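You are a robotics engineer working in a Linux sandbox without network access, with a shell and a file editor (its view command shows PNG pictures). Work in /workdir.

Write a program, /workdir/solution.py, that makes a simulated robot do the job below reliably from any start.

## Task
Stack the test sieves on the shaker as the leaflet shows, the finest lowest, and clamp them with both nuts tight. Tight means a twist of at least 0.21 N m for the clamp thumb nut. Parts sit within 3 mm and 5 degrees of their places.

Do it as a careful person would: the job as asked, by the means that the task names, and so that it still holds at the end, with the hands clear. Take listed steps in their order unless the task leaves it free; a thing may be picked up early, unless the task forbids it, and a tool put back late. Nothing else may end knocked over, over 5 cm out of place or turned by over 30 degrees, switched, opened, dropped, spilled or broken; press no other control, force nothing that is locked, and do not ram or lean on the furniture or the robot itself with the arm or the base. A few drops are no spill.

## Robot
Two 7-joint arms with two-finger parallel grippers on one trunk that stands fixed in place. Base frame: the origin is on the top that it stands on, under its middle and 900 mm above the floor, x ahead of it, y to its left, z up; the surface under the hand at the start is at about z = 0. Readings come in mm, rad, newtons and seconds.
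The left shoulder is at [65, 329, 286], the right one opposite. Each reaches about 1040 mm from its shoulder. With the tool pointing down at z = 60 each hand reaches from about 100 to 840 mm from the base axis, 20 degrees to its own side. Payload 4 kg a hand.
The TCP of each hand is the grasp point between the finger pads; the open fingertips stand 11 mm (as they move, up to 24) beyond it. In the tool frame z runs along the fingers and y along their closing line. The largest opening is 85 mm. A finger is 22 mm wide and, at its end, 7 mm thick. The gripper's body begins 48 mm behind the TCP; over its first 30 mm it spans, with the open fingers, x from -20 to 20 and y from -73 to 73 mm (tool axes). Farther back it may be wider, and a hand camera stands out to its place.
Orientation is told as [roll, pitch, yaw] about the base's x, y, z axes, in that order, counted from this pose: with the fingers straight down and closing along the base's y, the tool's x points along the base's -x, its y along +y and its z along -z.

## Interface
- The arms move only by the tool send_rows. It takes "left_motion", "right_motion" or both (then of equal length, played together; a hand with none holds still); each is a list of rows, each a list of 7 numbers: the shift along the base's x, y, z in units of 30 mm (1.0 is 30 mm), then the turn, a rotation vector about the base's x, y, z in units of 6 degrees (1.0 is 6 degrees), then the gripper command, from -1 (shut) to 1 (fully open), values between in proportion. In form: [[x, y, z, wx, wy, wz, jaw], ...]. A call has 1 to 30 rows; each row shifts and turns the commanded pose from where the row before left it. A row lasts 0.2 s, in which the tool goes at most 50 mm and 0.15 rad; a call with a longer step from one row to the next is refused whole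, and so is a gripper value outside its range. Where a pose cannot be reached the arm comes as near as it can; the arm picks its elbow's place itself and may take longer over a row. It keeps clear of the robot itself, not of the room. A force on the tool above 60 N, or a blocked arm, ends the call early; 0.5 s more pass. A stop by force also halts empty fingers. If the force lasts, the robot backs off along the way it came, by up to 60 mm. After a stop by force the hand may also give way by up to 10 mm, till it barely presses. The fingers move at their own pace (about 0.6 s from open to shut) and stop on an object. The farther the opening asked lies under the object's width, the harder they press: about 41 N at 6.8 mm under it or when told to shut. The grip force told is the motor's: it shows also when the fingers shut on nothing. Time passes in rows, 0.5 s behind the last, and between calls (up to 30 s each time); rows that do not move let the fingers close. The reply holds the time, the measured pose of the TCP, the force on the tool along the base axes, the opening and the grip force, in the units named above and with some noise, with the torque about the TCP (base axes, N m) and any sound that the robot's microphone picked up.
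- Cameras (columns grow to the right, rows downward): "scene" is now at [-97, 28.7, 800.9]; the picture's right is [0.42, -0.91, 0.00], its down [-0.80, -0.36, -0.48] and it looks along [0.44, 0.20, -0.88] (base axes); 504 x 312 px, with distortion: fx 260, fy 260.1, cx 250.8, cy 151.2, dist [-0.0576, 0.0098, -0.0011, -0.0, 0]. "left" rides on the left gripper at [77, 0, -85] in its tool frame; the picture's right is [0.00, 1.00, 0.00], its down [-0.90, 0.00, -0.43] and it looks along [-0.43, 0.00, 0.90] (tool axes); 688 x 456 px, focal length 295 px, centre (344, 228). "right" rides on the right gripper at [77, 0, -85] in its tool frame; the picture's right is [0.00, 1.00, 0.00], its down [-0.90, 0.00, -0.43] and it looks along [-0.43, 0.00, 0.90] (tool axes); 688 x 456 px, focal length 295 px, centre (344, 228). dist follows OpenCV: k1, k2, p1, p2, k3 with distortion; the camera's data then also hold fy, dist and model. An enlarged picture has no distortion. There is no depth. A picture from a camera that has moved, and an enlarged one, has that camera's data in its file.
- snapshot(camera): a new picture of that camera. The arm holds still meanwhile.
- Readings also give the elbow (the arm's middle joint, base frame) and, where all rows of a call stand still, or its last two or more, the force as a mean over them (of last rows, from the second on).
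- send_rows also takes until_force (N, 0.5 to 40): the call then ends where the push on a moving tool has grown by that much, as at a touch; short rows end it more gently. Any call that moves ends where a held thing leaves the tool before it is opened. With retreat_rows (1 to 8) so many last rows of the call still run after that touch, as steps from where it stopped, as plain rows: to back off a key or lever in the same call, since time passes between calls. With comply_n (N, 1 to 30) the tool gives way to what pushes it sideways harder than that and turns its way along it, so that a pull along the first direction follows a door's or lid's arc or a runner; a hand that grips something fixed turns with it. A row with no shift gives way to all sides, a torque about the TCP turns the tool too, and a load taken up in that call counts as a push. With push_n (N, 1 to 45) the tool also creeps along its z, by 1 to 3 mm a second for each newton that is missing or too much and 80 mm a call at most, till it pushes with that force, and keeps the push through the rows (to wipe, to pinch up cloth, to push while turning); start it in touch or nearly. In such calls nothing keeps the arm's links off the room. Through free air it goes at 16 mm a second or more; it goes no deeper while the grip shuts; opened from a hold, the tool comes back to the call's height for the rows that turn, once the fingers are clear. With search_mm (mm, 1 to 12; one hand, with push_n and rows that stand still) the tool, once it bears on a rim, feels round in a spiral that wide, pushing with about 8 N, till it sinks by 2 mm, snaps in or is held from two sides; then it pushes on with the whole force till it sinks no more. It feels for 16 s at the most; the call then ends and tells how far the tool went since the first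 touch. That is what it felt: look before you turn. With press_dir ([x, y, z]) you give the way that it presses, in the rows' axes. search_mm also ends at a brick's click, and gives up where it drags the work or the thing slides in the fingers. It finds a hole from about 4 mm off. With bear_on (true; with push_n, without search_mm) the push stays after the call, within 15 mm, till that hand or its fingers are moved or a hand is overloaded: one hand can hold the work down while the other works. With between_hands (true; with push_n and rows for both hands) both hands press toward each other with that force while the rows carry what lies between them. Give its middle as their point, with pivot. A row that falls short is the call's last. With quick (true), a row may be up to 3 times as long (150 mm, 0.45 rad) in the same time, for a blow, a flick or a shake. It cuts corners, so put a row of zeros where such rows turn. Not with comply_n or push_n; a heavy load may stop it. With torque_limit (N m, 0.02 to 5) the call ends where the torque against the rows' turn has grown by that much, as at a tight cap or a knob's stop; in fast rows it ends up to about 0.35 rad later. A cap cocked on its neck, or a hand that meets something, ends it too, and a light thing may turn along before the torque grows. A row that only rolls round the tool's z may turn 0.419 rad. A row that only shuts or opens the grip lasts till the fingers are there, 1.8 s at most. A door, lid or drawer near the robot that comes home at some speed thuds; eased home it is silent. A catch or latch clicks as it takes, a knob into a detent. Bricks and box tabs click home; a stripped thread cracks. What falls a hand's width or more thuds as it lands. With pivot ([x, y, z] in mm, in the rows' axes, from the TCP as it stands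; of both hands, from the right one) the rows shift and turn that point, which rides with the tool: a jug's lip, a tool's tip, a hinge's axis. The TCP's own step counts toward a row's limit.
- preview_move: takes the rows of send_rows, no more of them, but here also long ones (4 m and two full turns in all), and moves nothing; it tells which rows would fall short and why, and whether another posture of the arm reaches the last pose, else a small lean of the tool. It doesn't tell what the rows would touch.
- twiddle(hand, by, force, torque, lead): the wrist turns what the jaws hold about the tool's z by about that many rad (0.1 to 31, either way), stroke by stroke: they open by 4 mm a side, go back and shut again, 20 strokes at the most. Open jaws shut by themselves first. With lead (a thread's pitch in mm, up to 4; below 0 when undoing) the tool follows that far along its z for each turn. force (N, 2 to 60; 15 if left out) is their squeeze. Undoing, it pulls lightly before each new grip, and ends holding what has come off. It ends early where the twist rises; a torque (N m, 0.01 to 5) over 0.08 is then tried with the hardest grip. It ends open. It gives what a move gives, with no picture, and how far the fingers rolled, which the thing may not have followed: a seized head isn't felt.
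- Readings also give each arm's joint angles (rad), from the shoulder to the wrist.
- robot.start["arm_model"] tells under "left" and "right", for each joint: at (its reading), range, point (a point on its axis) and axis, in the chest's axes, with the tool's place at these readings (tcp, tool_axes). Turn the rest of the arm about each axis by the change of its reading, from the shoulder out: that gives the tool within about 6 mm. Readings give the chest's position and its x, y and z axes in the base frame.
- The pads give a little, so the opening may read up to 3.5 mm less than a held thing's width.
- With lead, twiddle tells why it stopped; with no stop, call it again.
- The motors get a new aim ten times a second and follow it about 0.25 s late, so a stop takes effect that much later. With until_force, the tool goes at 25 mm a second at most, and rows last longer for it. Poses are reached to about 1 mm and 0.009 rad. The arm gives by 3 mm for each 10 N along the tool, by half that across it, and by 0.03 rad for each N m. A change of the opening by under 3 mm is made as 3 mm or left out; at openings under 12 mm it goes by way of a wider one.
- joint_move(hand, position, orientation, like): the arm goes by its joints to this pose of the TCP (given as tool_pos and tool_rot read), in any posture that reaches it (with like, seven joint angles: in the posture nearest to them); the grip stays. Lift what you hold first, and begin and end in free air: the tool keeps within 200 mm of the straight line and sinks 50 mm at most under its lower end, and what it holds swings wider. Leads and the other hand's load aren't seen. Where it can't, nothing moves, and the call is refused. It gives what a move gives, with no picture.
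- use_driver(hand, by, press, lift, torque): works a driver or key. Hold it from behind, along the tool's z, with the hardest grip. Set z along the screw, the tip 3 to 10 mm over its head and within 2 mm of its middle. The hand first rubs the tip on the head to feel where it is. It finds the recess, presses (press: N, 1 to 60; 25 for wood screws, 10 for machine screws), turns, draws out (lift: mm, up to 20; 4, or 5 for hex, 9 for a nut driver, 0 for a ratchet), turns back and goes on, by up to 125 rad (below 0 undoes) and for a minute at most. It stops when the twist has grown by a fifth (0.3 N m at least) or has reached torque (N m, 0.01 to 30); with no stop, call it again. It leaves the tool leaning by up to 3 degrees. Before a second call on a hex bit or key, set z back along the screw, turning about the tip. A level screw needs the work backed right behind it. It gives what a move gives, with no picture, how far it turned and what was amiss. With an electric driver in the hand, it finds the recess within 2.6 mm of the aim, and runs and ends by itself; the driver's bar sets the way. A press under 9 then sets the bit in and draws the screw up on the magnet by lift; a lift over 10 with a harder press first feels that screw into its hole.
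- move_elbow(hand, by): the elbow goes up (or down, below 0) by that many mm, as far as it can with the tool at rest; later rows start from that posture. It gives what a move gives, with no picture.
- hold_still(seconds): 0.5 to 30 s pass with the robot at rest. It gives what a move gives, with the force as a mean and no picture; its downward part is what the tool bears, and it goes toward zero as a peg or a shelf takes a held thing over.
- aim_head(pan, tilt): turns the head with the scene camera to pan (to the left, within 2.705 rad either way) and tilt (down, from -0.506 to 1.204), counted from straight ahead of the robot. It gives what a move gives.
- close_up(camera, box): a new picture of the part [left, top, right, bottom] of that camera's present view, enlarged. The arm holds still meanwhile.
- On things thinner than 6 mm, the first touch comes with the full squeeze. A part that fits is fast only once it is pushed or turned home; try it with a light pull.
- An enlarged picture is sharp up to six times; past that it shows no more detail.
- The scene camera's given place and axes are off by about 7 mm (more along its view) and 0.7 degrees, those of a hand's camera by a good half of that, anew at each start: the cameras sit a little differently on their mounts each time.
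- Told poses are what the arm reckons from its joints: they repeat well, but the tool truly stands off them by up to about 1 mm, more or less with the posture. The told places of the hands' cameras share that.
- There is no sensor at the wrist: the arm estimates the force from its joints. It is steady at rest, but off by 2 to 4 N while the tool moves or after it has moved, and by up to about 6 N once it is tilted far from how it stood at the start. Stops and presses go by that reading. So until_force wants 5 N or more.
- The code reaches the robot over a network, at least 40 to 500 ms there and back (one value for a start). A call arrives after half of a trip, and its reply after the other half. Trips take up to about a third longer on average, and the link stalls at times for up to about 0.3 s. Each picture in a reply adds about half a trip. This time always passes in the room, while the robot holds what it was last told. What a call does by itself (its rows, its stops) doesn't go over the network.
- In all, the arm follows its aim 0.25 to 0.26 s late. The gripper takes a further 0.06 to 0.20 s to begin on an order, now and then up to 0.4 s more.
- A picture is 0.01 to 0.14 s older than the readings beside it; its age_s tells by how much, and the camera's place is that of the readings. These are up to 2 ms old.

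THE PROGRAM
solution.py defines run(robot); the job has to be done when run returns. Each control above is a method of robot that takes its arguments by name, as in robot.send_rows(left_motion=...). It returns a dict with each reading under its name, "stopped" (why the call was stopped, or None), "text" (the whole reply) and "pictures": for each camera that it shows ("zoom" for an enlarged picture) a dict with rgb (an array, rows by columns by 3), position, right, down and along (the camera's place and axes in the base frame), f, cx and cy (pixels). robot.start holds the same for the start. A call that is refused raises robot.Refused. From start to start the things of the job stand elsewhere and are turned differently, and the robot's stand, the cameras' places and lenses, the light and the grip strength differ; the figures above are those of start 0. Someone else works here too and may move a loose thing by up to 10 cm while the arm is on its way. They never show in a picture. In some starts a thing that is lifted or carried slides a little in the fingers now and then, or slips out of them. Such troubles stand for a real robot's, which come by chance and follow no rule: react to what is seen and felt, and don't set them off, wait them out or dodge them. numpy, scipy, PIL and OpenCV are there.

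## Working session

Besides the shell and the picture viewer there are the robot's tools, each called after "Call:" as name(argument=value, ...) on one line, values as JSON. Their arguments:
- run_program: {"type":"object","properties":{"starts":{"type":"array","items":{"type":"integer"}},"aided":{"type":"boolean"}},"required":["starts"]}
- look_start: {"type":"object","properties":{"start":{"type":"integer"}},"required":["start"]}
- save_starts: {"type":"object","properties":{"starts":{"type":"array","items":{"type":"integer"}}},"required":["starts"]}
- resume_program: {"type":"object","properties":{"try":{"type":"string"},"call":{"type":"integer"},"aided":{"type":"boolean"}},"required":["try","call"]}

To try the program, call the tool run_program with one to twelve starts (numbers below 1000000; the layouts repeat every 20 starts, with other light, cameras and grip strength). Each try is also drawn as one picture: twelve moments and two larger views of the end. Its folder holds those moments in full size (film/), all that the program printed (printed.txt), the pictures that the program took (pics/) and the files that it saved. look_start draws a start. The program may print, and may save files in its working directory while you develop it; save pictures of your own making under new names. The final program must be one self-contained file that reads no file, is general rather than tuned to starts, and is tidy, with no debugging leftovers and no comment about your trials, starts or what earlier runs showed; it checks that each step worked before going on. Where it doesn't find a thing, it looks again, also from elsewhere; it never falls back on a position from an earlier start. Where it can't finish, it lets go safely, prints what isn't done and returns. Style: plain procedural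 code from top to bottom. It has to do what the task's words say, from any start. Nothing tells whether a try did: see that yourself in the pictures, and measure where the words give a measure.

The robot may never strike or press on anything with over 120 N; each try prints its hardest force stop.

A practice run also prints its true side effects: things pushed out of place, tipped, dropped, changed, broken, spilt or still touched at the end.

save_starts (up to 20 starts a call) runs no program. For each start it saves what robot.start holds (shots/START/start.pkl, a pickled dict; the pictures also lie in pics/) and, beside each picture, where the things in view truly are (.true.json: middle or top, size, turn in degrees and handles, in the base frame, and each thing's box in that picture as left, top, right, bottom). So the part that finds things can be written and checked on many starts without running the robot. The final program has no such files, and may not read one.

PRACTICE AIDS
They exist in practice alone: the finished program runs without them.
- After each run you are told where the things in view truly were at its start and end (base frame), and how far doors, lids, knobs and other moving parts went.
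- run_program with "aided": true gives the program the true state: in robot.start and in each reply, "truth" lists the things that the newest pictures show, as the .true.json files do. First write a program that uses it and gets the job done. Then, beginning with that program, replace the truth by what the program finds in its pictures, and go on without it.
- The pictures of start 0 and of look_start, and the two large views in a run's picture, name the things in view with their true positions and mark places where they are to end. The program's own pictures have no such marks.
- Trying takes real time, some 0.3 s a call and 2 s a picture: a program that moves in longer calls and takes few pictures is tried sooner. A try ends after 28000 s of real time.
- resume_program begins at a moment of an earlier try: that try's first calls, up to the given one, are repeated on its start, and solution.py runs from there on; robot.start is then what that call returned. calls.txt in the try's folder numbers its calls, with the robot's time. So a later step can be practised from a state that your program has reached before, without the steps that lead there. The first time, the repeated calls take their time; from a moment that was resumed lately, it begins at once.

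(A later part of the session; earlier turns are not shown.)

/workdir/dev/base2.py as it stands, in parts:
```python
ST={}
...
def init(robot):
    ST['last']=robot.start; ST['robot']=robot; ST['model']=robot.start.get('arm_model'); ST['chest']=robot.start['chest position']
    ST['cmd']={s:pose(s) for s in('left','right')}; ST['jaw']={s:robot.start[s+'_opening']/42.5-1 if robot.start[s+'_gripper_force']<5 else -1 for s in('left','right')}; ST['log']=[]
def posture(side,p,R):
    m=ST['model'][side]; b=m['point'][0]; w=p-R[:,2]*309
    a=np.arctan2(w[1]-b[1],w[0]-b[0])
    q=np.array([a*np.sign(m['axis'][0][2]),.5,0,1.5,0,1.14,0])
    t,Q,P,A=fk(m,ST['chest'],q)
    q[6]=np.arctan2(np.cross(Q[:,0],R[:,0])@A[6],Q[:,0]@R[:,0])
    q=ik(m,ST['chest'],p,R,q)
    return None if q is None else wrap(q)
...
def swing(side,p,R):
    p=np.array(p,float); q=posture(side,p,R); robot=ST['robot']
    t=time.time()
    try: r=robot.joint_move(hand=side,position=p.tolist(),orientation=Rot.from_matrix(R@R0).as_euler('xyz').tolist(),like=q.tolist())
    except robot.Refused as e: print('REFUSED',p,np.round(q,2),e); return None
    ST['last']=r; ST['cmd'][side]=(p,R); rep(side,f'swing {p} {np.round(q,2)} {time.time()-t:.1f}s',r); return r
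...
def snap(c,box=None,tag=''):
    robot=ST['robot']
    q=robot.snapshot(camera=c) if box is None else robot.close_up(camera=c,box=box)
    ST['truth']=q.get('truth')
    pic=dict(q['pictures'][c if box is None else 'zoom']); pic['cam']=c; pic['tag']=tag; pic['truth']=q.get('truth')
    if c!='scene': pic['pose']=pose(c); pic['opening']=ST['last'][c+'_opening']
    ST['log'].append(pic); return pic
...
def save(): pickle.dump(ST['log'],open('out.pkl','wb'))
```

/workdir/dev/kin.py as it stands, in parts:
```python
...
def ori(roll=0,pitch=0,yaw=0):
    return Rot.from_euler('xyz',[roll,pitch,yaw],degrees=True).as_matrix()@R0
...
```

```bash
cd /workdir; ls; cat dev/kin.py; cat dev/base2.py; cat dev/cal.py; cat solution.py | tail -60
```

```text
dev
pics
runs
shots
solution.py
start0
import numpy as np, pickle, time
from scipy.spatial.transform import Rotation as Rot
R0=np.diag([-1.,1,-1])
def ori(roll=0,pitch=0,yaw=0):
    return Rot.from_euler('xyz',[roll,pitch,yaw],degrees=True).as_matrix()@R0
def rotv(v):
    a=np.linalg.norm(v)
    if a<1e-12: return np.eye(3)
    x,y,z=v/a; K=np.array([[0,-z,y],[z,0,-x],[-y,x,0]])
    return np.eye(3)+np.sin(a)*K+(1-np.cos(a))*K@K
def fk(m,chest,q):
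    R=np.eye(3);t=np.array(chest,float);P=[];A=[]
    for k in range(7):
        p=np.array(m['point'][k]);a=np.array(m['axis'][k])
        P.append(R@p+t);A.append(R@a)
        Q=rotv(a/np.linalg.norm(a)*(q[k]-m['at'][k]))
        t=t+R@(p-Q@p);R=R@Q
    return R@m['tcp']+t,R@np.array(m['tool_axes']).T,np.array(P),np.array(A)
def wrap(a): return (a+np.pi)%(2*np.pi)-np.pi
def ik(m,chest,p,R,q):
    q=np.array(q,float)
    for it in range(60):
        t,Q,P,A=fk(m,chest,q)
        e=np.r_[(p-t)/300,Rot.from_matrix(R@Q.T).as_rotvec()]
        if np.linalg.norm(e)<1e-3: return q
        J=np.r_[np.cross(A,t-P).T/300,A.T]; J[:,2]=0
        d=J.T@np.linalg.solve(J@J.T+1e-3*np.eye(6),e)
        q+=d*min(1,0.5/np.abs(d).max())
    return None
ST={}
def pose(side):
    st=ST['last']
    return np.array(st[side+'_tool_pos'],float),Rot.from_euler('xyz',st[side+'_tool_rot']).as_matrix()@R0
def init(robot):
    ST['last']=robot.start; ST['robot']=robot; ST['model']=robot.start.get('arm_model'); ST['chest']=robot.start['chest position']
    ST['cmd']={s:pose(s) for s in('left','right')}; ST['jaw']={s:robot.start[s+'_opening']/42.5-1 if robot.start[s+'_gripper_force']<5 else -1 for s in('left','right')}; ST['log']=[]
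def posture(side,p,R):
    m=ST['model'][side]; b=m['point'][0]; w=p-R[:,2]*309
    a=np.arctan2(w[1]-b[1],w[0]-b[0])
    q=np.array([a*np.sign(m['axis'][0][2]),.5,0,1.5,0,1.14,0])
    t,Q,P,A=fk(m,ST['chest'],q)
    q[6]=np.arctan2(np.cross(Q[:,0],R[:,0])@A[6],Q[:,0]@R[:,0])
    q=ik(m,ST['chest'],p,R,q)
    return None if q is None else wrap(q)
def rep(side,what,r):
    print(side,what,'->',r[side+'_tool_pos'],r[side+'_tool_rot'],'F',r[side+'_contact_force'],r[side+'_opening'],r[side+'_joint angles'],r['stopped'],r['time'])
def swing(side,p,R):
    p=np.array(p,float); q=posture(side,p,R); robot=ST['robot']
    t=time.time()
    try: r=robot.joint_move(hand=side,position=p.tolist(),orientation=Rot.from_matrix(R@R0).as_euler('xyz').tolist(),like=q.tolist())
    except robot.Refused as e: print('REFUSED',p,np.round(q,2),e); return None
    ST['last']=r; ST['cmd'][side]=(p,R); rep(side,f'swing {p} {np.round(q,2)} {time.time()-t:.1f}s',r); return r
def line(side,p,R=None,jaw=None,step=40,hold=0,**kw):
    p0,Rc=ST['cmd'][side]; p=np.array(p,float); R=Rc if R is None else R
    if jaw is not None: ST['jaw'][side]=jaw
    jaw=max(-1,min(1,ST['jaw'][side]))
    d=p-p0; w=Rot.from_matrix(R@Rc.T).as_rotvec()
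    n=int(max(1,np.ceil(np.linalg.norm(d)/step),np.ceil(np.linalg.norm(w)/0.13)))
    rows=[[float(v) for v in [*(d/n/30),*(np.degrees(w)/n/6),jaw]]]*n+[[0,0,0,0,0,0,jaw]]*hold
    while rows:
        r=ST['robot'].send_rows(**{side+'_motion':rows[:30]},**kw); rows=rows[30:]
        ST['last']=r; rep(side,f'line {np.round(p,1)}',r)
        if r['stopped']: break
    ST['cmd'][side]=pose(side) if r['stopped'] else (p,R)
    return r
def grip(side,jaw): return line(side,ST['cmd'][side][0],jaw=jaw)
def snap(c,box=None,tag=''):
    robot=ST['robot']
    q=robot.snapshot(camera=c) if box is None else robot.close_up(camera=c,box=box)
    ST['truth']=q.get('truth')
    pic=dict(q['pictures'][c if box is None else 'zoom']); pic['cam']=c; pic['tag']=tag; pic['truth']=q.get('truth')
    if c!='scene': pic['pose']=pose(c); pic['opening']=ST['last'][c+'_opening']
    ST['log'].append(pic); return pic
def zoom_at(c,P,half,tag=''):
    p,R=pose(c); C=p+R@[77,0,-85]; v=R.T@(np.array(P)-C)
    x=v[1]; y=v@[-.903,0,-.43]; z=v@[-.43,0,.903]
    u,w=344+295*x/z,228+295*y/z; h=295*half/z
    return snap(c,[int(max(0,u-1.5*h)),int(max(0,w-h)),int(min(688,u+1.5*h)),int(min(456,w+h))],tag)
def save(): pickle.dump(ST['log'],open('out.pkl','wb'))
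import numpy as np, cv2, pickle, time, sys
from scipy.optimize import least_squares
from scipy.spatial.transform import Rotation as Rot
np.set_printoptions(precision=2,suppress=True,linewidth=170)
def axes(p):
    U,_,V=np.linalg.svd(np.array([p['right'],p['down'],p['along']],float).T); return U@V
def project(v,P):
    X=(P-v['C'])@v['A']; z=np.maximum(X[...,2],1e-3)
    return np.stack([v['cx']+v['f']*X[...,0]/z,v['cy']+v['f']*X[...,1]/z],-1)
def view(p,d=np.zeros(6),off=-0.5):
    A=axes(p); return dict(rgb=p['rgb'],C=np.array(p['position'])+A@d[:3],A=A@Rot.from_rotvec(d[3:6]).as_matrix(),f=p['f'],cx=p['cx']+off,cy=p['cy']+off)
def features(v):
    s=1.1; X,Y=np.meshgrid(np.arange(0,720,s),np.arange(-650,700,s))
    uv=project(v,np.dstack([X,Y,0*X+10])).astype(np.float32)
    g=cv2.cvtColor(v['rgb'],cv2.COLOR_RGB2GRAY)
    top=cv2.remap(g,uv,None,cv2.INTER_CUBIC)
    m=np.zeros(g.shape,np.uint8); m[6:275,6:-6]=255; m[:350,245:440]=255; m[:6]=0
    mask=cv2.remap(m,uv,None,cv2.INTER_NEAREST)
    sift=cv2.SIFT_create(1500,contrastThreshold=0.015)
    kp=sift.detect(top,mask)
    kp=list({(round(k.pt[0]),round(k.pt[1])):k for k in kp}.values())
    for k in kp:k.angle=0
    kp,de=sift.compute(top,kp)
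    xy=np.array([k.pt for k in kp])-0.25
    P=np.c_[xy[:,0]*s,xy[:,1]*s-650,0*xy[:,0]+10]
    X=(P-v['C'])@v['A']
    return X/np.linalg.norm(X,axis=1,keepdims=True),de
def gaps(Ca,Da,Cb,Db):
    n=np.cross(Da,Db); s=np.linalg.norm(n,axis=1); n=n/s[:,None]; b=Cb-Ca
    ta=np.sum(np.cross(b,Db)*n,1)/s; tb=np.sum(np.cross(b,Da)*n,1)/s
    return np.sum(b*n,1),ta,tb
def matches(V):
    F=[features(v) for v in V]; M=[]
    bf=cv2.BFMatcher()
    for i in range(len(V)):
        for j in range(i):
            mm=[(a.queryIdx,a.trainIdx) for a,b in bf.knnMatch(F[i][1],F[j][1],k=2) if a.distance<0.7*b.distance]
            if not mm: continue
            a,b=np.array(mm).T; a=F[i][0][a]; b=F[j][0][b]
            g,ta,tb=gaps(V[i]['C'],a@V[i]['A'].T,V[j]['C'],b@V[j]['A'].T)
            z=V[i]['C'][2]+ta*(a@V[i]['A'].T)[:,2]
            ok=(abs(g)<25)&(ta>100)&(tb>100)&(z>-60)
            M+= [(i,j,x,y) for x,y in zip(a[ok],b[ok])]
    return [np.array(x) for x in zip(*M)]
def calibrate(pics,M=None,sig=(0.3,0.0007),usef=False,verbose=True):
    V=[view(p) for p in pics]; n=len(V)
    I,J,a,b=M if M is not None else matches(V)
    hand=np.array([p['cam']=='left' for p in pics]).astype(int)
    C0=np.array([v['C'] for v in V]);A0=np.array([v['A'] for v in V])
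    def cams(x):
        d=x[:14].reshape(2,7)[hand]; e=x[14:].reshape(n,6)
        C=C0+np.einsum('nij,nj->ni',A0,d[:,:3]+e[:,:3]*sig[0]); A=A0@Rot.from_rotvec(d[:,3:6]*.001+e[:,3:]*sig[1]).as_matrix()
        A=A*np.c_[np.ones((n,2)),1+d[:,6]*.001][:,None,:]
        return C,A
    def err(x):
        C,A=cams(x)
        Da=np.einsum('nij,nj->ni',A[I],a);Db=np.einsum('nij,nj->ni',A[J],b)
        g,ta,tb=gaps(C[I],Da,C[J],Db)
        return g/np.hypot(ta,tb)*295,C[I]+ta[:,None]*Da
    x=np.zeros(14+6*n); pr=np.r_[np.tile([.2]*3+[.1]*3+[.1 if usef else 100],2),np.ones(6*n)]
    for c in (3,1.5,.7,.5,.5):
        w=1/np.sqrt(1+(err(x)[0]/c)**2)/c
        r=least_squares(lambda x:np.r_[err(x)[0]*w,x*pr],x,max_nfev=3,method='lm') if 0 else None
        for it in range(2):
            f=lambda x:np.r_[err(x)[0]*w,x*pr]
            f0=f(x); Jc=np.array([(f(x+1e-3*e)-f0)/1e-3 for e in np.eye(len(x))]).T
            x=x-np.linalg.lstsq(Jc,f0,rcond=None)[0]
    e,P=err(x); sd=np.sqrt(np.diag(np.linalg.inv(Jc.T@Jc)))
    if verbose:
        print('n',len(e),'med',np.median(abs(e)).round(3),'R',x[:7],'L',x[7:14],'sd',sd[:7],'view rms',x[14:].reshape(n,6).std(0))
        h,ed=np.histogram(P[abs(e)<.5,2],np.arange(-6,6,.25)); print('  table z mode',ed[h.argmax()]+.125)
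    d=x[:14].reshape(2,7)[:,:6]*[1,1,1,.001,.001,.001]
    return {'right':d[0],'left':d[1]},P[abs(e)<.5]
if __name__=='__main__':
  for run in sys.argv[1:]:
    L=[p for p in pickle.load(open(f'runs/{run}/out.pkl','rb')) if p['tag']=='cal']
    for p in L[:1]+L[8:9]:
        t,R=p['pose']; print(R.T@(np.array(p['position'])-t),(R.T@axes(p)).ravel()*100)
    t=time.time(); d,P=calibrate(L); print(time.time()-t)
    calibrate(L,usef=True)
    calibrate(L[:8]);calibrate(L[8:])
    calibrate([L[i] for i in (0,2,3,4,8,10,11,12)])
    calibrate([L[i] for i in (0,2,4,6,7,8,10,12,14,15)])
    pickle.dump(d,open(f'runs/{run}/cal.pkl','wb'))
    st=ST['last']
    return np.array(st[side+'_tool_pos'],float),Rot.from_euler('xyz',st[side+'_tool_rot']).as_matrix()@R0
def init(robot):
    ST['last']=robot.start; ST['robot']=robot; ST['model']=robot.start.get('arm_model'); ST['chest']=robot.start['chest position']
    ST['cmd']={s:pose(s) for s in('left','right')}; ST['jaw']={s:robot.start[s+'_opening']/42.5-1 if robot.start[s+'_gripper_force']<5 else -1 for s in('left','right')}; ST['log']=[]
def posture(side,p,R):
    m=ST['model'][side]; b=m['point'][0]; w=p-R[:,2]*309
    a=np.arctan2(w[1]-b[1],w[0]-b[0])
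    q=np.array([a*np.sign(m['axis'][0][2]),.5,0,1.5,0,1.14,0])
    t,Q,P,A=fk(m,ST['chest'],q)
    q[6]=np.arctan2(np.cross(Q[:,0],R[:,0])@A[6],Q[:,0]@R[:,0])
    q=ik(m,ST['chest'],p,R,q)
    return None if q is None else wrap(q)
def rep(side,what,r):
    print(side,what,'->',r[side+'_tool_pos'],r[side+'_tool_rot'],'F',r[side+'_contact_force'],r[side+'_opening'],r[side+'_joint angles'],r['stopped'],r['time'])
def swing(side,p,R):
    p=np.array(p,float); q=posture(side,p,R); robot=ST['robot']
    t=time.time()
    try: r=robot.joint_move(hand=side,position=p.tolist(),orientation=Rot.from_matrix(R@R0).as_euler('xyz').tolist(),like=q.tolist())
    except robot.Refused as e: print('REFUSED',p,np.round(q,2),e); return None
    ST['last']=r; ST['cmd'][side]=(p,R); rep(side,f'swing {p} {np.round(q,2)} {time.time()-t:.1f}s',r); return r
def line(side,p,R=None,jaw=None,step=40,hold=0,**kw):
    p0,Rc=ST['cmd'][side]; p=np.array(p,float); R=Rc if R is None else R
    if jaw is not None: ST['jaw'][side]=jaw
    jaw=max(-1,min(1,ST['jaw'][side]))
    d=p-p0; w=Rot.from_matrix(R@Rc.T).as_rotvec()
    n=int(max(1,np.ceil(np.linalg.norm(d)/step),np.ceil(np.linalg.norm(w)/0.13)))
    rows=[[float(v) for v in [*(d/n/30),*(np.degrees(w)/n/6),jaw]]]*n+[[0,0,0,0,0,0,jaw]]*hold
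    while rows:
        r=ST['robot'].send_rows(**{side+'_motion':rows[:30]},**kw); rows=rows[30:]
        ST['last']=r; rep(side,f'line {np.round(p,1)}',r)
        if r['stopped']: break
    ST['cmd'][side]=pose(side) if r['stopped'] else (p,R)
    return r
def grip(side,jaw): return line(side,ST['cmd'][side][0],jaw=jaw)
def snap(c,box=None,tag=''):
    robot=ST['robot']
    q=robot.snapshot(camera=c) if box is None else robot.close_up(camera=c,box=box)
    ST['truth']=q.get('truth')
    pic=dict(q['pictures'][c if box is None else 'zoom']); pic['cam']=c; pic['tag']=tag; pic['truth']=q.get('truth')
    if c!='scene': pic['pose']=pose(c); pic['opening']=ST['last'][c+'_opening']
    ST['log'].append(pic); return pic
def zoom_at(c,P,half,tag=''):
    p,R=pose(c); C=p+R@[77,0,-85]; v=R.T@(np.array(P)-C)
    x=v[1]; y=v@[-.903,0,-.43]; z=v@[-.43,0,.903]
    u,w=344+295*x/z,228+295*y/z; h=295*half/z
    return snap(c,[int(max(0,u-1.5*h)),int(max(0,w-h)),int(min(688,u+1.5*h)),int(min(456,w+h))],tag)
def save(): pickle.dump(ST['log'],open('out.pkl','wb'))
def rep(*a): pass
def run(robot):
    init(robot)
    park={'left':([220,570,470],ori(0,0,90)),'right':([220,-570,470],ori(0,0,-90))}
    swing('left',*park['left'])
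    for side,s in (('right',1),('left',-1)):
        if side=='left': swing('right',*park['right'])
        for p,o in (([440,-170,330],(0,20,0)),([400,30,340],(-25,15,-20)),([330,-290,330],(0,20,-90)),([230,-150,340],(0,20,-180)),([280,-40,340],(25,10,-180)),([330,-130,340],(0,20,-270)),([330,-120,340],(0,-15,-270))):
            r=swing(side,[p[0],s*p[1]+30,p[2]],ori(s*o[0],o[1],s*o[2]))
            if r:
                ST['last']=robot.hold_still(seconds=0.5); snap(side,tag='cal')
    save()
```

View /workdir/start0/pics/000_scene.png

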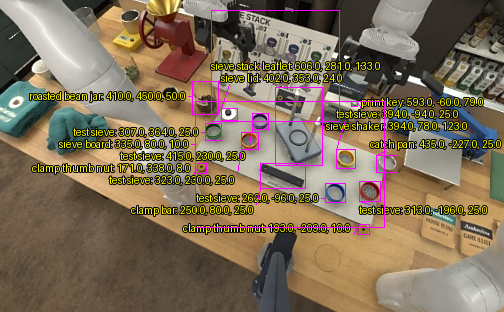

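```bash
cd /workdir; ls runs runs/008_start2 runs/006_start0 runs/006_start0/pics; python3 -c "
import json
print(json.dumps(json.load(open('shots/1/'+[f for f in __import__('os').listdir('shots/1') if f.endswith('true.json')][0])))[:2500]) if any(f.endswith('true.json') for f in __import__('os').listdir('shots/1')) else print(__import__('os').listdir('shots/1'),__import__('os').listdir('shots/1/pics'))"
```

```text
runs:
002_start2
003_start2
004_start2
005_start2
006_start0
006_start2
007_start2
008_start2
009_start2

runs/006_start0:
cal.pkl
calls.txt
film
film.png
out.pkl
pics
printed.txt
solution.py

runs/006_start0/pics:
000_left.json
000_left.png
000_right.json
000_right.png
000_scene.json
000_scene.png
004_right.json
004_right.png
006_right.json
006_right.png
009_right.json
009_right.png
012_right.json
012_right.png
015_right.json
015_right.png
017_right.json
017_right.png
020_right.json
020_right.png
023_right.json
023_right.png
027_left.json
027_left.png
030_left.json
030_left.png
032_left.json
032_left.png
035_left.json
035_left.png
038_left.json
038_left.png
040_left.json
040_left.png
043_left.json
043_left.png
046_left.json
046_left.png
050_scene.json
050_scene.png

runs/008_start2:
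calls.txt
film
film.png
out.pkl
pics
printed.txt
solution.py
['start.pkl', 'pics'] ['000_scene.png', '000_left.json', '000_left.png', '000_scene.json', '000_scene.true.json', '000_right.true.json', '000_right.png', '000_left.true.json', '000_right.json']
```

```bash
cd /workdir; cat > dev/cover.py <<'E'
import sys; sys.path.insert(0,'dev')
exec(open('dev/kin.py').read()); exec(open('dev/base2.py').read())
import cv2, json, glob
st=pickle.load(open('shots/0/start.pkl','rb'))
class Rb: start=st
init(Rb)
M=np.array([[0,-.9028,-.4301],[1,0,0],[0,-.4301,.9028]])
POSES=[([440,-170,330],(0,20,0)),([350,-40,330],(25,15,-20)),([330,-290,330],(0,20,-90)),([230,-150,340],(0,20,-180)),([280,-40,340],(25,10,-180)),([330,-130,340],(0,20,-270)),([330,-120,340],(0,-15,-270))]
X,Y=np.meshgrid(np.arange(80,540,20),np.arange(-440,540,20))
P=np.dstack([X,Y,0*X+20]); cnt=0*X; best=0*X*1.
for side,s in (('right',1),('left',-1)):
  for p,o in POSES:
    p=np.array([p[0],s*p[1]+30,p[2]],float);R=ori(s*o[0],o[1],s*o[2]); q=posture(side,p,R)
    C=p+R@[77,0,-84];A=R@M
    V=(P-C)@A; u=344+295*V[...,0]/V[...,2]; v=228+295*V[...,1]/V[...,2]
    ok=(V[...,2]>0)&(u>10)&(u<678)&(v>10)&(v<275)
    cnt+=ok
    print(side,p,o,None if q is None else np.round(q,2),C.round(),A[:,2].round(2))
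print('    '+' '.join('%2d'%(x//10) for x in X[0]))
for y,r in zip(Y[::-1,0],cnt[::-1]): print('%4d'%y+' '.join('%2d'%c for c in r))
T=json.load(open('shots/1/pics/000_scene.true.json')); print(json.dumps(T)[:1500])
E
python3 dev/cover.py
```

```text
right [ 440. -140.  330.] (0, 20, 0) [ 0.37  0.52  0.    1.15 -0.13  1.8   2.76] [ 396. -140.  435.] [ 0.1  0.  -1. ]
right [350. -10. 330.] (25, 15, -20) [ 0.5   0.14  0.    1.76 -0.53  1.12  2.44] [286. -25. 423.] [ 0.32  0.29 -0.9 ]
right [ 330. -260.  330.] (0, 20, -90) [-0.14 -0.07  0.    1.92 -0.35  1.36  1.79] [ 330. -216.  435.] [-0.  -0.1 -1. ]
right [ 230. -120.  340.] (0, 20, -180) [ 1.27 -0.21  0.    1.99  0.35  1.27 -1.36] [ 274. -120.  445.] [-0.1 -0.  -1. ]
right [280. -10. 340.] (25, 10, -180) [ 1.2   0.42  0.    1.32  0.31  1.75 -1.24] [343.  25. 428.] [-0.28 -0.38 -0.88]
right [ 330. -100.  340.] (0, 20, -270) [ 0.89  0.29  0.    1.46  0.22  1.66 -2.47] [ 330. -144.  445.] [ 0.   0.1 -1. ]
right [330. -90. 340.] (0, -15, -270) [ 0.53  0.02  0.    1.77 -0.24  1.23 -2.03] [ 330. -186.  401.] [-0.    0.65 -0.76]
left [440. 200. 330.] (0, 20, 0) [ 0.26  0.47  0.    1.23 -0.09  1.78  2.88] [396. 200. 435.] [ 0.1  0.  -1. ]
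left [350.  70. 330.] (25, 15, -20) [ 0.34  0.09  0.    1.82 -0.54  1.19  2.59] [286.  85. 423.] [ 0.32 -0.29 -0.9 ]
left [330. 320. 330.] (0, 20, -90) [-0.35 -0.04  0.    1.88 -0.33  1.43  1.99] [330. 276. 435.] [-0.   0.1 -1. ]
left [230. 180. 340.] (0, 20, -180) [ 1.16 -0.36  0.    2.08  0.33  1.29 -1.23] [274. 180. 445.] [-0.1  0.  -1. ]
left [280.  70. 340.] (25, 10, -180) [ 1.15  0.29  0.    1.51  0.32  1.68 -1.21] [343.  35. 428.] [-0.28  0.38 -0.88]
left [330. 160. 340.] (0, 20, -270) [ 0.79  0.19  0.    1.6   0.24  1.61 -2.39] [330. 204. 445.] [ 0.  -0.1 -1. ]
left [330. 150. 340.] (0, -15, -270) [ 0.35 -0.05  0.    1.83 -0.26  1.27 -1.85] [330. 246. 401.] [-0.   -0.65 -0.76]
     8 10 12 14 16 18 20 22 24 26 28 30 32 34 36 38 40 42 44 46 48 50 52
 520 1  1  1  1  2  3  3  3  4  4  4  4  4  4  4  4  4  4  4  4  4  4  3
 500 1  1  1  1  2  3  3  3  4  4  4  4  4  4  4  4  4  4  4  4  4  4  3
 480 1  1  1  1  2  3  3  3  4  4  4  4  4  4  4  4  4  4  4  4  4  4  3
 460 1  1  1  1  2  3  3  3  4  4  4  4  4  4  4  4  4  4  4  4  4  4  3
 440 2  2  2  2  3  4  4  5  5  5  5  5  5  5  5  5  5  5  5  5  5  5  4
 420 2  2  2  2  3  4  4  5  5  5  5  5  5  5  5  5  5  5  5  5  5  5  4
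 400 1  2  2  2  3  4  4  5  5  5  5  5  5  5  5  5  5  5  5  5  5  5  4
 380 2  3  3  3  4  5  5  6  6  6  6  6  6  6  6  6  6  6  6  6  6  6  5
 360 2  3  3  3  4  6  7  7  7  7  6  6  6  6  6  6  6  6  6  6  6  6  4
 340 2  3  3  3  4  6  7  7  7  7  7  7  7  7  7  7  7  7  7  6  6  6  4
 320 2  2  3  3  4  6  7  7  7  7  7  7  7  8  8  8  8  8  8  8  8  8  5
 300 2  2  3  3  5  8  8  8  8  8  8  8  8  8  8  8  8  8  8  8  8  8  5
 280 2  2  3  3  5  8  8  8  8  9  9  8  8  8  8  8  8  8  8  8  8  8  5
 260 3  3  4  4  6  9  9  9 10 10 10 10  9  9  9  9  9  9  9  9  9  9  6
 240 3  3  3  4  6  9 10 10 10 10 10 10 10  9  9  9  9  9  9  9  9  9  6
 220 3  3  3  4  7 10 10 10 11 11 11 10 10  9  9  9  9  9  9  9  9  9  6
 200 4  4  4  6  9 11 11 11 12 12 12 12 12 12 10 10 10 10 10 10 10 10  7
 180 4  4  5  6  9 11 11 12 12 12 12 12 12 12 12 11 11 11 10 10 10 10  7
 160 5  5  5  5  9 11 11 12 12 12 12 12 12 12 12 11 11 11 11 11 10 10  7
 140 5  5  5  6  9 11 11 12 12 12 12 12 12 12 12 12 11 11 11 11 11 10  7
 120 4  5  5  6  9 11 11 12 12 12 12 12 12 12 12 12 12 11 11 11 11  9  7
 100 4  5  5  6  8 11 12 12 12 12 12 12 12 12 12 12 12 12 11 11 11  9  6
  80 3  4  4  5  7 10 11 11 11 11 11 11 11 11 11 11 11 11 10 10 10  8  5
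  60 3  4  5  5  7 10 11 11 11 11 11 11 11 11 11 11 11 11 11 10 10  7  5
  40 3  3  5  5  7 10 11 11 11 11 11 11 11 11 11 11 11 11 11 11  9  7  5
  20 3  3  5  5  7 10 11 11 11 11 11 11 11 11 11 11 11 11 11 11  9  7  5
   0 3  4  5  5  7 10 11 11 11 11 11 11 11 11 11 11 11 11 11 10 10  7  5
 -20 3  4  4  5  7 10 11 11 11 11 11 11 11 11 11 11 11 11 10 10 10  8  5
 -40 4  5  5  6  8 11 12 12 12 12 12 12 12 12 12 12 12 12 11 11 11  9  6
 -60 4  5  5  6  9 11 11 12 12 12 12 12 12 12 12 12 12 11 11 11 11  9  7
 -80 5  5  5  6  9 11 11 12 12 12 12 12 12 12 12 12 11 11 11 11 11 10  7
-100 5  5  5  5  9 11 11 12 12 12 12 12 12 12 12 11 11 11 11 11 10 10  7
-120 4  4  5  6  9 11 11 12 12 12 12 12 12 12 12 11 11 11 10 10 10 10  7
-140 4  4  4  6  9 11 11 11 12 12 12 12 12 12 10 10 10 10 10 10 10 10  7
-160 3  3  3  4  7 10 10 10 11 11 11 10 10  9  9  9  9  9  9  9  9  9  6
-180 3  3  3  4  6  9 10 10 10 10 10 10 10  9  9  9  9  9  9  9  9  9  6
-200 3  3  4  4  6  9  9  9 10 10 10 10  9  9  9  9  9  9  9  9  9  9  6
-220 2  2  3  3  5  8  8  8  8  9  9  8  8  8  8  8  8  8  8  8  8  8  5
-240 2  2  3  3  5  8  8  8  8  8  8  8  8  8  8  8  8  8  8  8  8  8  5
-260 2  2  3  3  4  6  7  7  7  7  7  7  7  8  8  8  8  8  8  8  8  8  5
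-280 2  3  3  3  4  6  7  7  7  7  7  7  7  7  7  7  7  7  7  6  6  6  4
-300 2  3  3  3  4  6  7  7  7  7  6  6  6  6  6  6  6  6  6  6  6  6  4
-320 2  3  3  3  4  5  5  6  6  6  6  6  6  6  6  6  6  6  6  6  6  6  5
-340 1  2  2  2  3  4  4  5  5  5  5  5  5  5  5  5  5  5  5  5  5  5  4
-360 2  2  2  2  3  4  4  5  5  5  5  5  5  5  5  5  5  5  5  5  5  5  4
-380 2  2  2  2  3  4  4  5  5  5  5  5  5  5  5  5  5  5  5  5  5  5  4
-400 1  1  1  1  2  3  3  3  4  4  4  4  4  4  4  4  4  4  4  4  4  4  3
-420 1  1  1  1  2  3  3  3  4  4  4  4  4  4  4  4  4  4  4  4  4  4  3
-440 1  1  1  1  2  3  3  3  4  4  4  4  4  4  4  4  4  4  4  4  4  4  3
{"time_s": 0.0, "things": [{"name": "sieve shaker", "centre": [350.0, -20.0, 123.0], "size": [160.0, 100.0, 223.0], "yaw": -90.0, "tilt": 0, "foot_top_z": [12.0, 235.0], "box": [221, 116, 262, 162]}, {"name": "catch pan", "centre": [300.0, -186.0, 25.0], "size": [58.0, 58.0, 26.0], "yaw": 75.0, "tilt": 0, "foot_top_z": [12.0, 38.0], "box": [276, 148, 291, 163]}, {"name": "test sieve", "centre": [420.0, 154.0, 25.0], "size": [58.0, 58.0, 26.0], "yaw": 82.0, "tilt": 0, "foot_top_z": [12.0, 38.0], "box": [193, 131, 208, 146]}, {"name": "test sieve", "centre": [384.0, -193.0, 25.0], "size": [58.0, 58.0, 26.0], "yaw": -95.0, "tilt": 0, "foot_top_z": [12.0, 38.0], "box": [275, 131, 289, 146]}, {"name": "test sieve", "centre": [194.0, 182.0, 22.0], "size": [58.0, 58.0, 26.0], "yaw": 15.0, "tilt": 24, "foot_top_z": [-4.0, 47.0], "box": [185, 182, 202, 198]}, {"name": "test sieve", "centre": [207.0, -263.0, 25.0], "size": [58.0, 58.0, 26.0], "yaw": 145.0, "tilt": 0, "foot_top_z": [12.0, 38.0], "box": [299, 167, 315, 183]}, {"name": "test sieve", "centre": [323.0, 130.0, 25.0], "size": [58.0, 58.0, 26.0], "yaw": -10.0, "tilt": 0, "foot_top_z":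 [12.0, 38.0], "box": [199, 150, 214, 166]}, {"name": "test sieve", "centre": [214.0, -174.0, 25.0], "size": [58.0, 58.0, 26.0], "yaw": 2.0, "tilt": 0, "foot_top_z": [12.0, 38.0], "box": [277, 167, 292, 184]}, {"name": "sieve lid", "centre": [461.0, -39.0, 24.0], "size": [58.0, 58.0, 24.0], "yaw": -107.0, "tilt": 0, "foot_top_z": [12.0, 36.0], "bo
```

```bash
cd /workdir; sed -i 's/^POSES=.*/POSES=[([415,-200,330],(0,20,0)),([350,-60,330],(25,15,-20)),([310,-380,330],(0,20,-90)),([230,-150,340],(0,20,-180)),([280,-60,340],(25,10,-180)),([330,-170,340],(0,20,-270)),([330,-140,340],(0,-10,-270))]/' dev/cover.py; python3 dev/cover.py | head -40 | cut -c1-130; cat runs/009_start2/calls.txt | tail -12 | cut -c1-200
cat > dev/run_survey.py <<'E'
def rep(*a): pass
def run(robot):
    init(robot)
    park={'left':([220,570,470],ori(0,0,90)),'right':([220,-570,470],ori(0,0,-90))}
    swing('left',*park['left'])
    for side,s in (('right',1),('left',-1)):
        if side=='left': swing('right',*park['right'])
        for p,o in [([415,-200,330],(0,20,0)),([350,-60,330],(25,15,-20)),([310,-380,330],(0,20,-90)),([230,-150,340],(0,20,-180)),([280,-60,340],(25,10,-180)),([330,-170,340],(0,20,-270)),([330,-140,340],(0,-10,-270))]:
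            r=swing(side,[p[0],s*p[1]+30,p[2]],ori(s*o[0],o[1],s*o[2]))
            if r:
                ST['last']=robot.hold_still(seconds=0.5); snap(side,tag='cal')
    save()
E
cat dev/kin.py dev/base2.py dev/run_survey.py > solution.py
```

```text
right [ 415. -170.  330.] (0, 20, 0) [ 0.33  0.43  0.    1.29 -0.11  1.75  2.81] [ 371. -170.  435.] [ 0.1  0.  -1. ]
right [350. -30. 330.] (25, 15, -20) [ 0.45  0.12  0.    1.78 -0.53  1.14  2.49] [286. -45. 423.] [ 0.32  0.29 -0.9 ]
right [ 310. -350.  330.] (0, 20, -90) [-0.47 -0.05  0.    1.9  -0.31  1.47  2.1 ] [ 310. -306.  435.] [-0.  -0.1 -1. ]
right [ 230. -120.  340.] (0, 20, -180) [ 1.27 -0.21  0.    1.99  0.35  1.27 -1.36] [ 274. -120.  445.] [-0.1 -0.  -1. ]
right [280. -30. 340.] (25, 10, -180) [ 1.19  0.38  0.    1.39  0.31  1.73 -1.23] [343.   5. 428.] [-0.28 -0.38 -0.88]
right [ 330. -140.  340.] (0, 20, -270) [ 0.83  0.22  0.    1.56  0.23  1.62 -2.42] [ 330. -184.  445.] [ 0.   0.1 -1. ]
right [ 330. -110.  340.] (0, -10, -270) [ 0.55  0.02  0.    1.75 -0.16  1.29 -2.08] [ 330. -200.  409.] [-0.    0.58 -0.81]
left [415. 230. 330.] (0, 20, 0) [ 0.21  0.39  0.    1.35 -0.07  1.74  2.93] [371. 230. 435.] [ 0.1  0.  -1. ]
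left [350.  90. 330.] (25, 15, -20) [ 0.28  0.07  0.    1.84 -0.54  1.22  2.64] [286. 105. 423.] [ 0.32 -0.29 -0.9 ]
left [310. 410. 330.] (0, 20, -90) [-0.64  0.02  0.    1.83 -0.28  1.51  2.26] [310. 366. 435.] [-0.   0.1 -1. ]
left [230. 180. 340.] (0, 20, -180) [ 1.16 -0.36  0.    2.08  0.33  1.29 -1.23] [274. 180. 445.] [-0.1  0.  -1. ]
left [280.  90. 340.] (25, 10, -180) [ 1.13  0.25  0.    1.57  0.33  1.66 -1.2 ] [343.  55. 428.] [-0.28  0.38 -0.88]
left [330. 200. 340.] (0, 20, -270) [ 0.71  0.13  0.    1.68  0.26  1.57 -2.32] [330. 244. 445.] [ 0.  -0.1 -1. ]
left [330. 170. 340.] (0, -10, -270) [ 0.37 -0.04  0.    1.81 -0.17  1.31 -1.9 ] [330. 260. 409.] [-0.   -0.58 -0.81]
     8 10 12 14 16 18 20 22 24 26 28 30 32 34 36 38 40 42 44 46 48 50 52
 520 1  1  1  2  2  3  3  3  3  4  4  4  4  4  4  4  4  4  4  4  3  3  3
 500 1  1  1  2  2  3  3  3  4  4  4  4  4  4  4  4  4  4  4  4  3  3  3
 480 2  2  2  3  3  4  4  4  5  5  5  5  5  5  5  5  5  5  5  5  4  4  4
 460 3  3  3  4  4  5  5  5  6  6  6  6  6  6  6  6  6  6  6  6  5  5  5
 440 3  3  3  4  4  5  5  5  6  6  6  6  6  6  6  6  6  6  6  6  5  5  5
 420 2  3  3  4  4  5  5  6  6  6  6  6  6  6  6  6  6  6  6  6  5  5  5
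 400 2  3  3  4  4  5  5  6  6  6  6  6  6  6  6  6  6  6  6  6  5  5  5
 380 2  3  3  4  4  5  5  6  6  6  6  6  6  6  6  6  6  6  6  6  5  5  4
 360 2  3  3  4  4  6  6  7  7  7  6  6  6  6  6  6  6  6  6  6  5  5  4
 340 2  2  3  4  4  6  7  7  7  7  7  7  7  7  7  7  7  7  7  6  5  5  4
 320 2  2  3  4  4  6  7  7  7  7  7  7  7  7  7  7  7  7  7  7  6  6  5
 300 2  2  3  4  4  6  7  7  7  8  8  7  7  7  7  7  8  8  8  8  6  6  5
 280 2  2  3  4  4  7  7  8  9  9  9  9  8  8  8  8  8  8  8  8  6  6  5
 260 3  3  3  6  6  9 10 10 10 10 10 10 10  9  9  9  9  9  9  9  7  7  6
 240 3  3  3  6  6 10 10 10 10 10 10 10 10  9  9  9  9  9  9  9  7  7  6
 220 3  3  3  7  7 10 10 10 10 10 10 10 10 10  9  9  9  9  9  9  7  7  6
 200 3  3  4  7  8 10 10 10 11 11 11 10 10 10 10  9  9  9  9  9  7  7  6
 180 5  5  5  7  9 11 11 11 12 12 12 12 12 12 11 10 10 10 10 10  8  8  7
 160 5  5  5  7  9 11 11 12 12 12 12 12 12 12 12 12 11 11 10 10  8  8  7
 140 4  5  5  7  9 11 11 12 12 12 12 12 12 12 12 12 12 11 11 11  8  7  7
 120 3  4  4  7  7 10 10 11 11 11 11 11 11 11 11 11 11 11 10 10  8  6  6
 100 2  3  3  6  6  9  9 10 10 10 10 10 10 10 10 10 10 10  9  9  7  5  5
  80 2  3  3  6  6  9 10 10 10 10 10 10 10 10 10 10 10 10 10  9  7  5  4
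  60 2  2  3  6  6  9 10 10 10 10 10 10 10 10 10 10 10 10 10 10  7  5  4
  40 2  2  4  6  6  8 10 10 10 10 10 10 10 10 10 10 10 10 10 10  7  4  4
223 405.5 s send_rows
224 405.9 s snapshot
225 415.1 s twiddle
226 415.5 s snapshot
227 473.3 s twiddle
228 473.7 s snapshot
229 534.4 s twiddle
230 534.8 s snapshot
231 587.7 s twiddle
232 588.0 s snapshot
233 599.9 s twiddle
234 600.2 s snapshot
```

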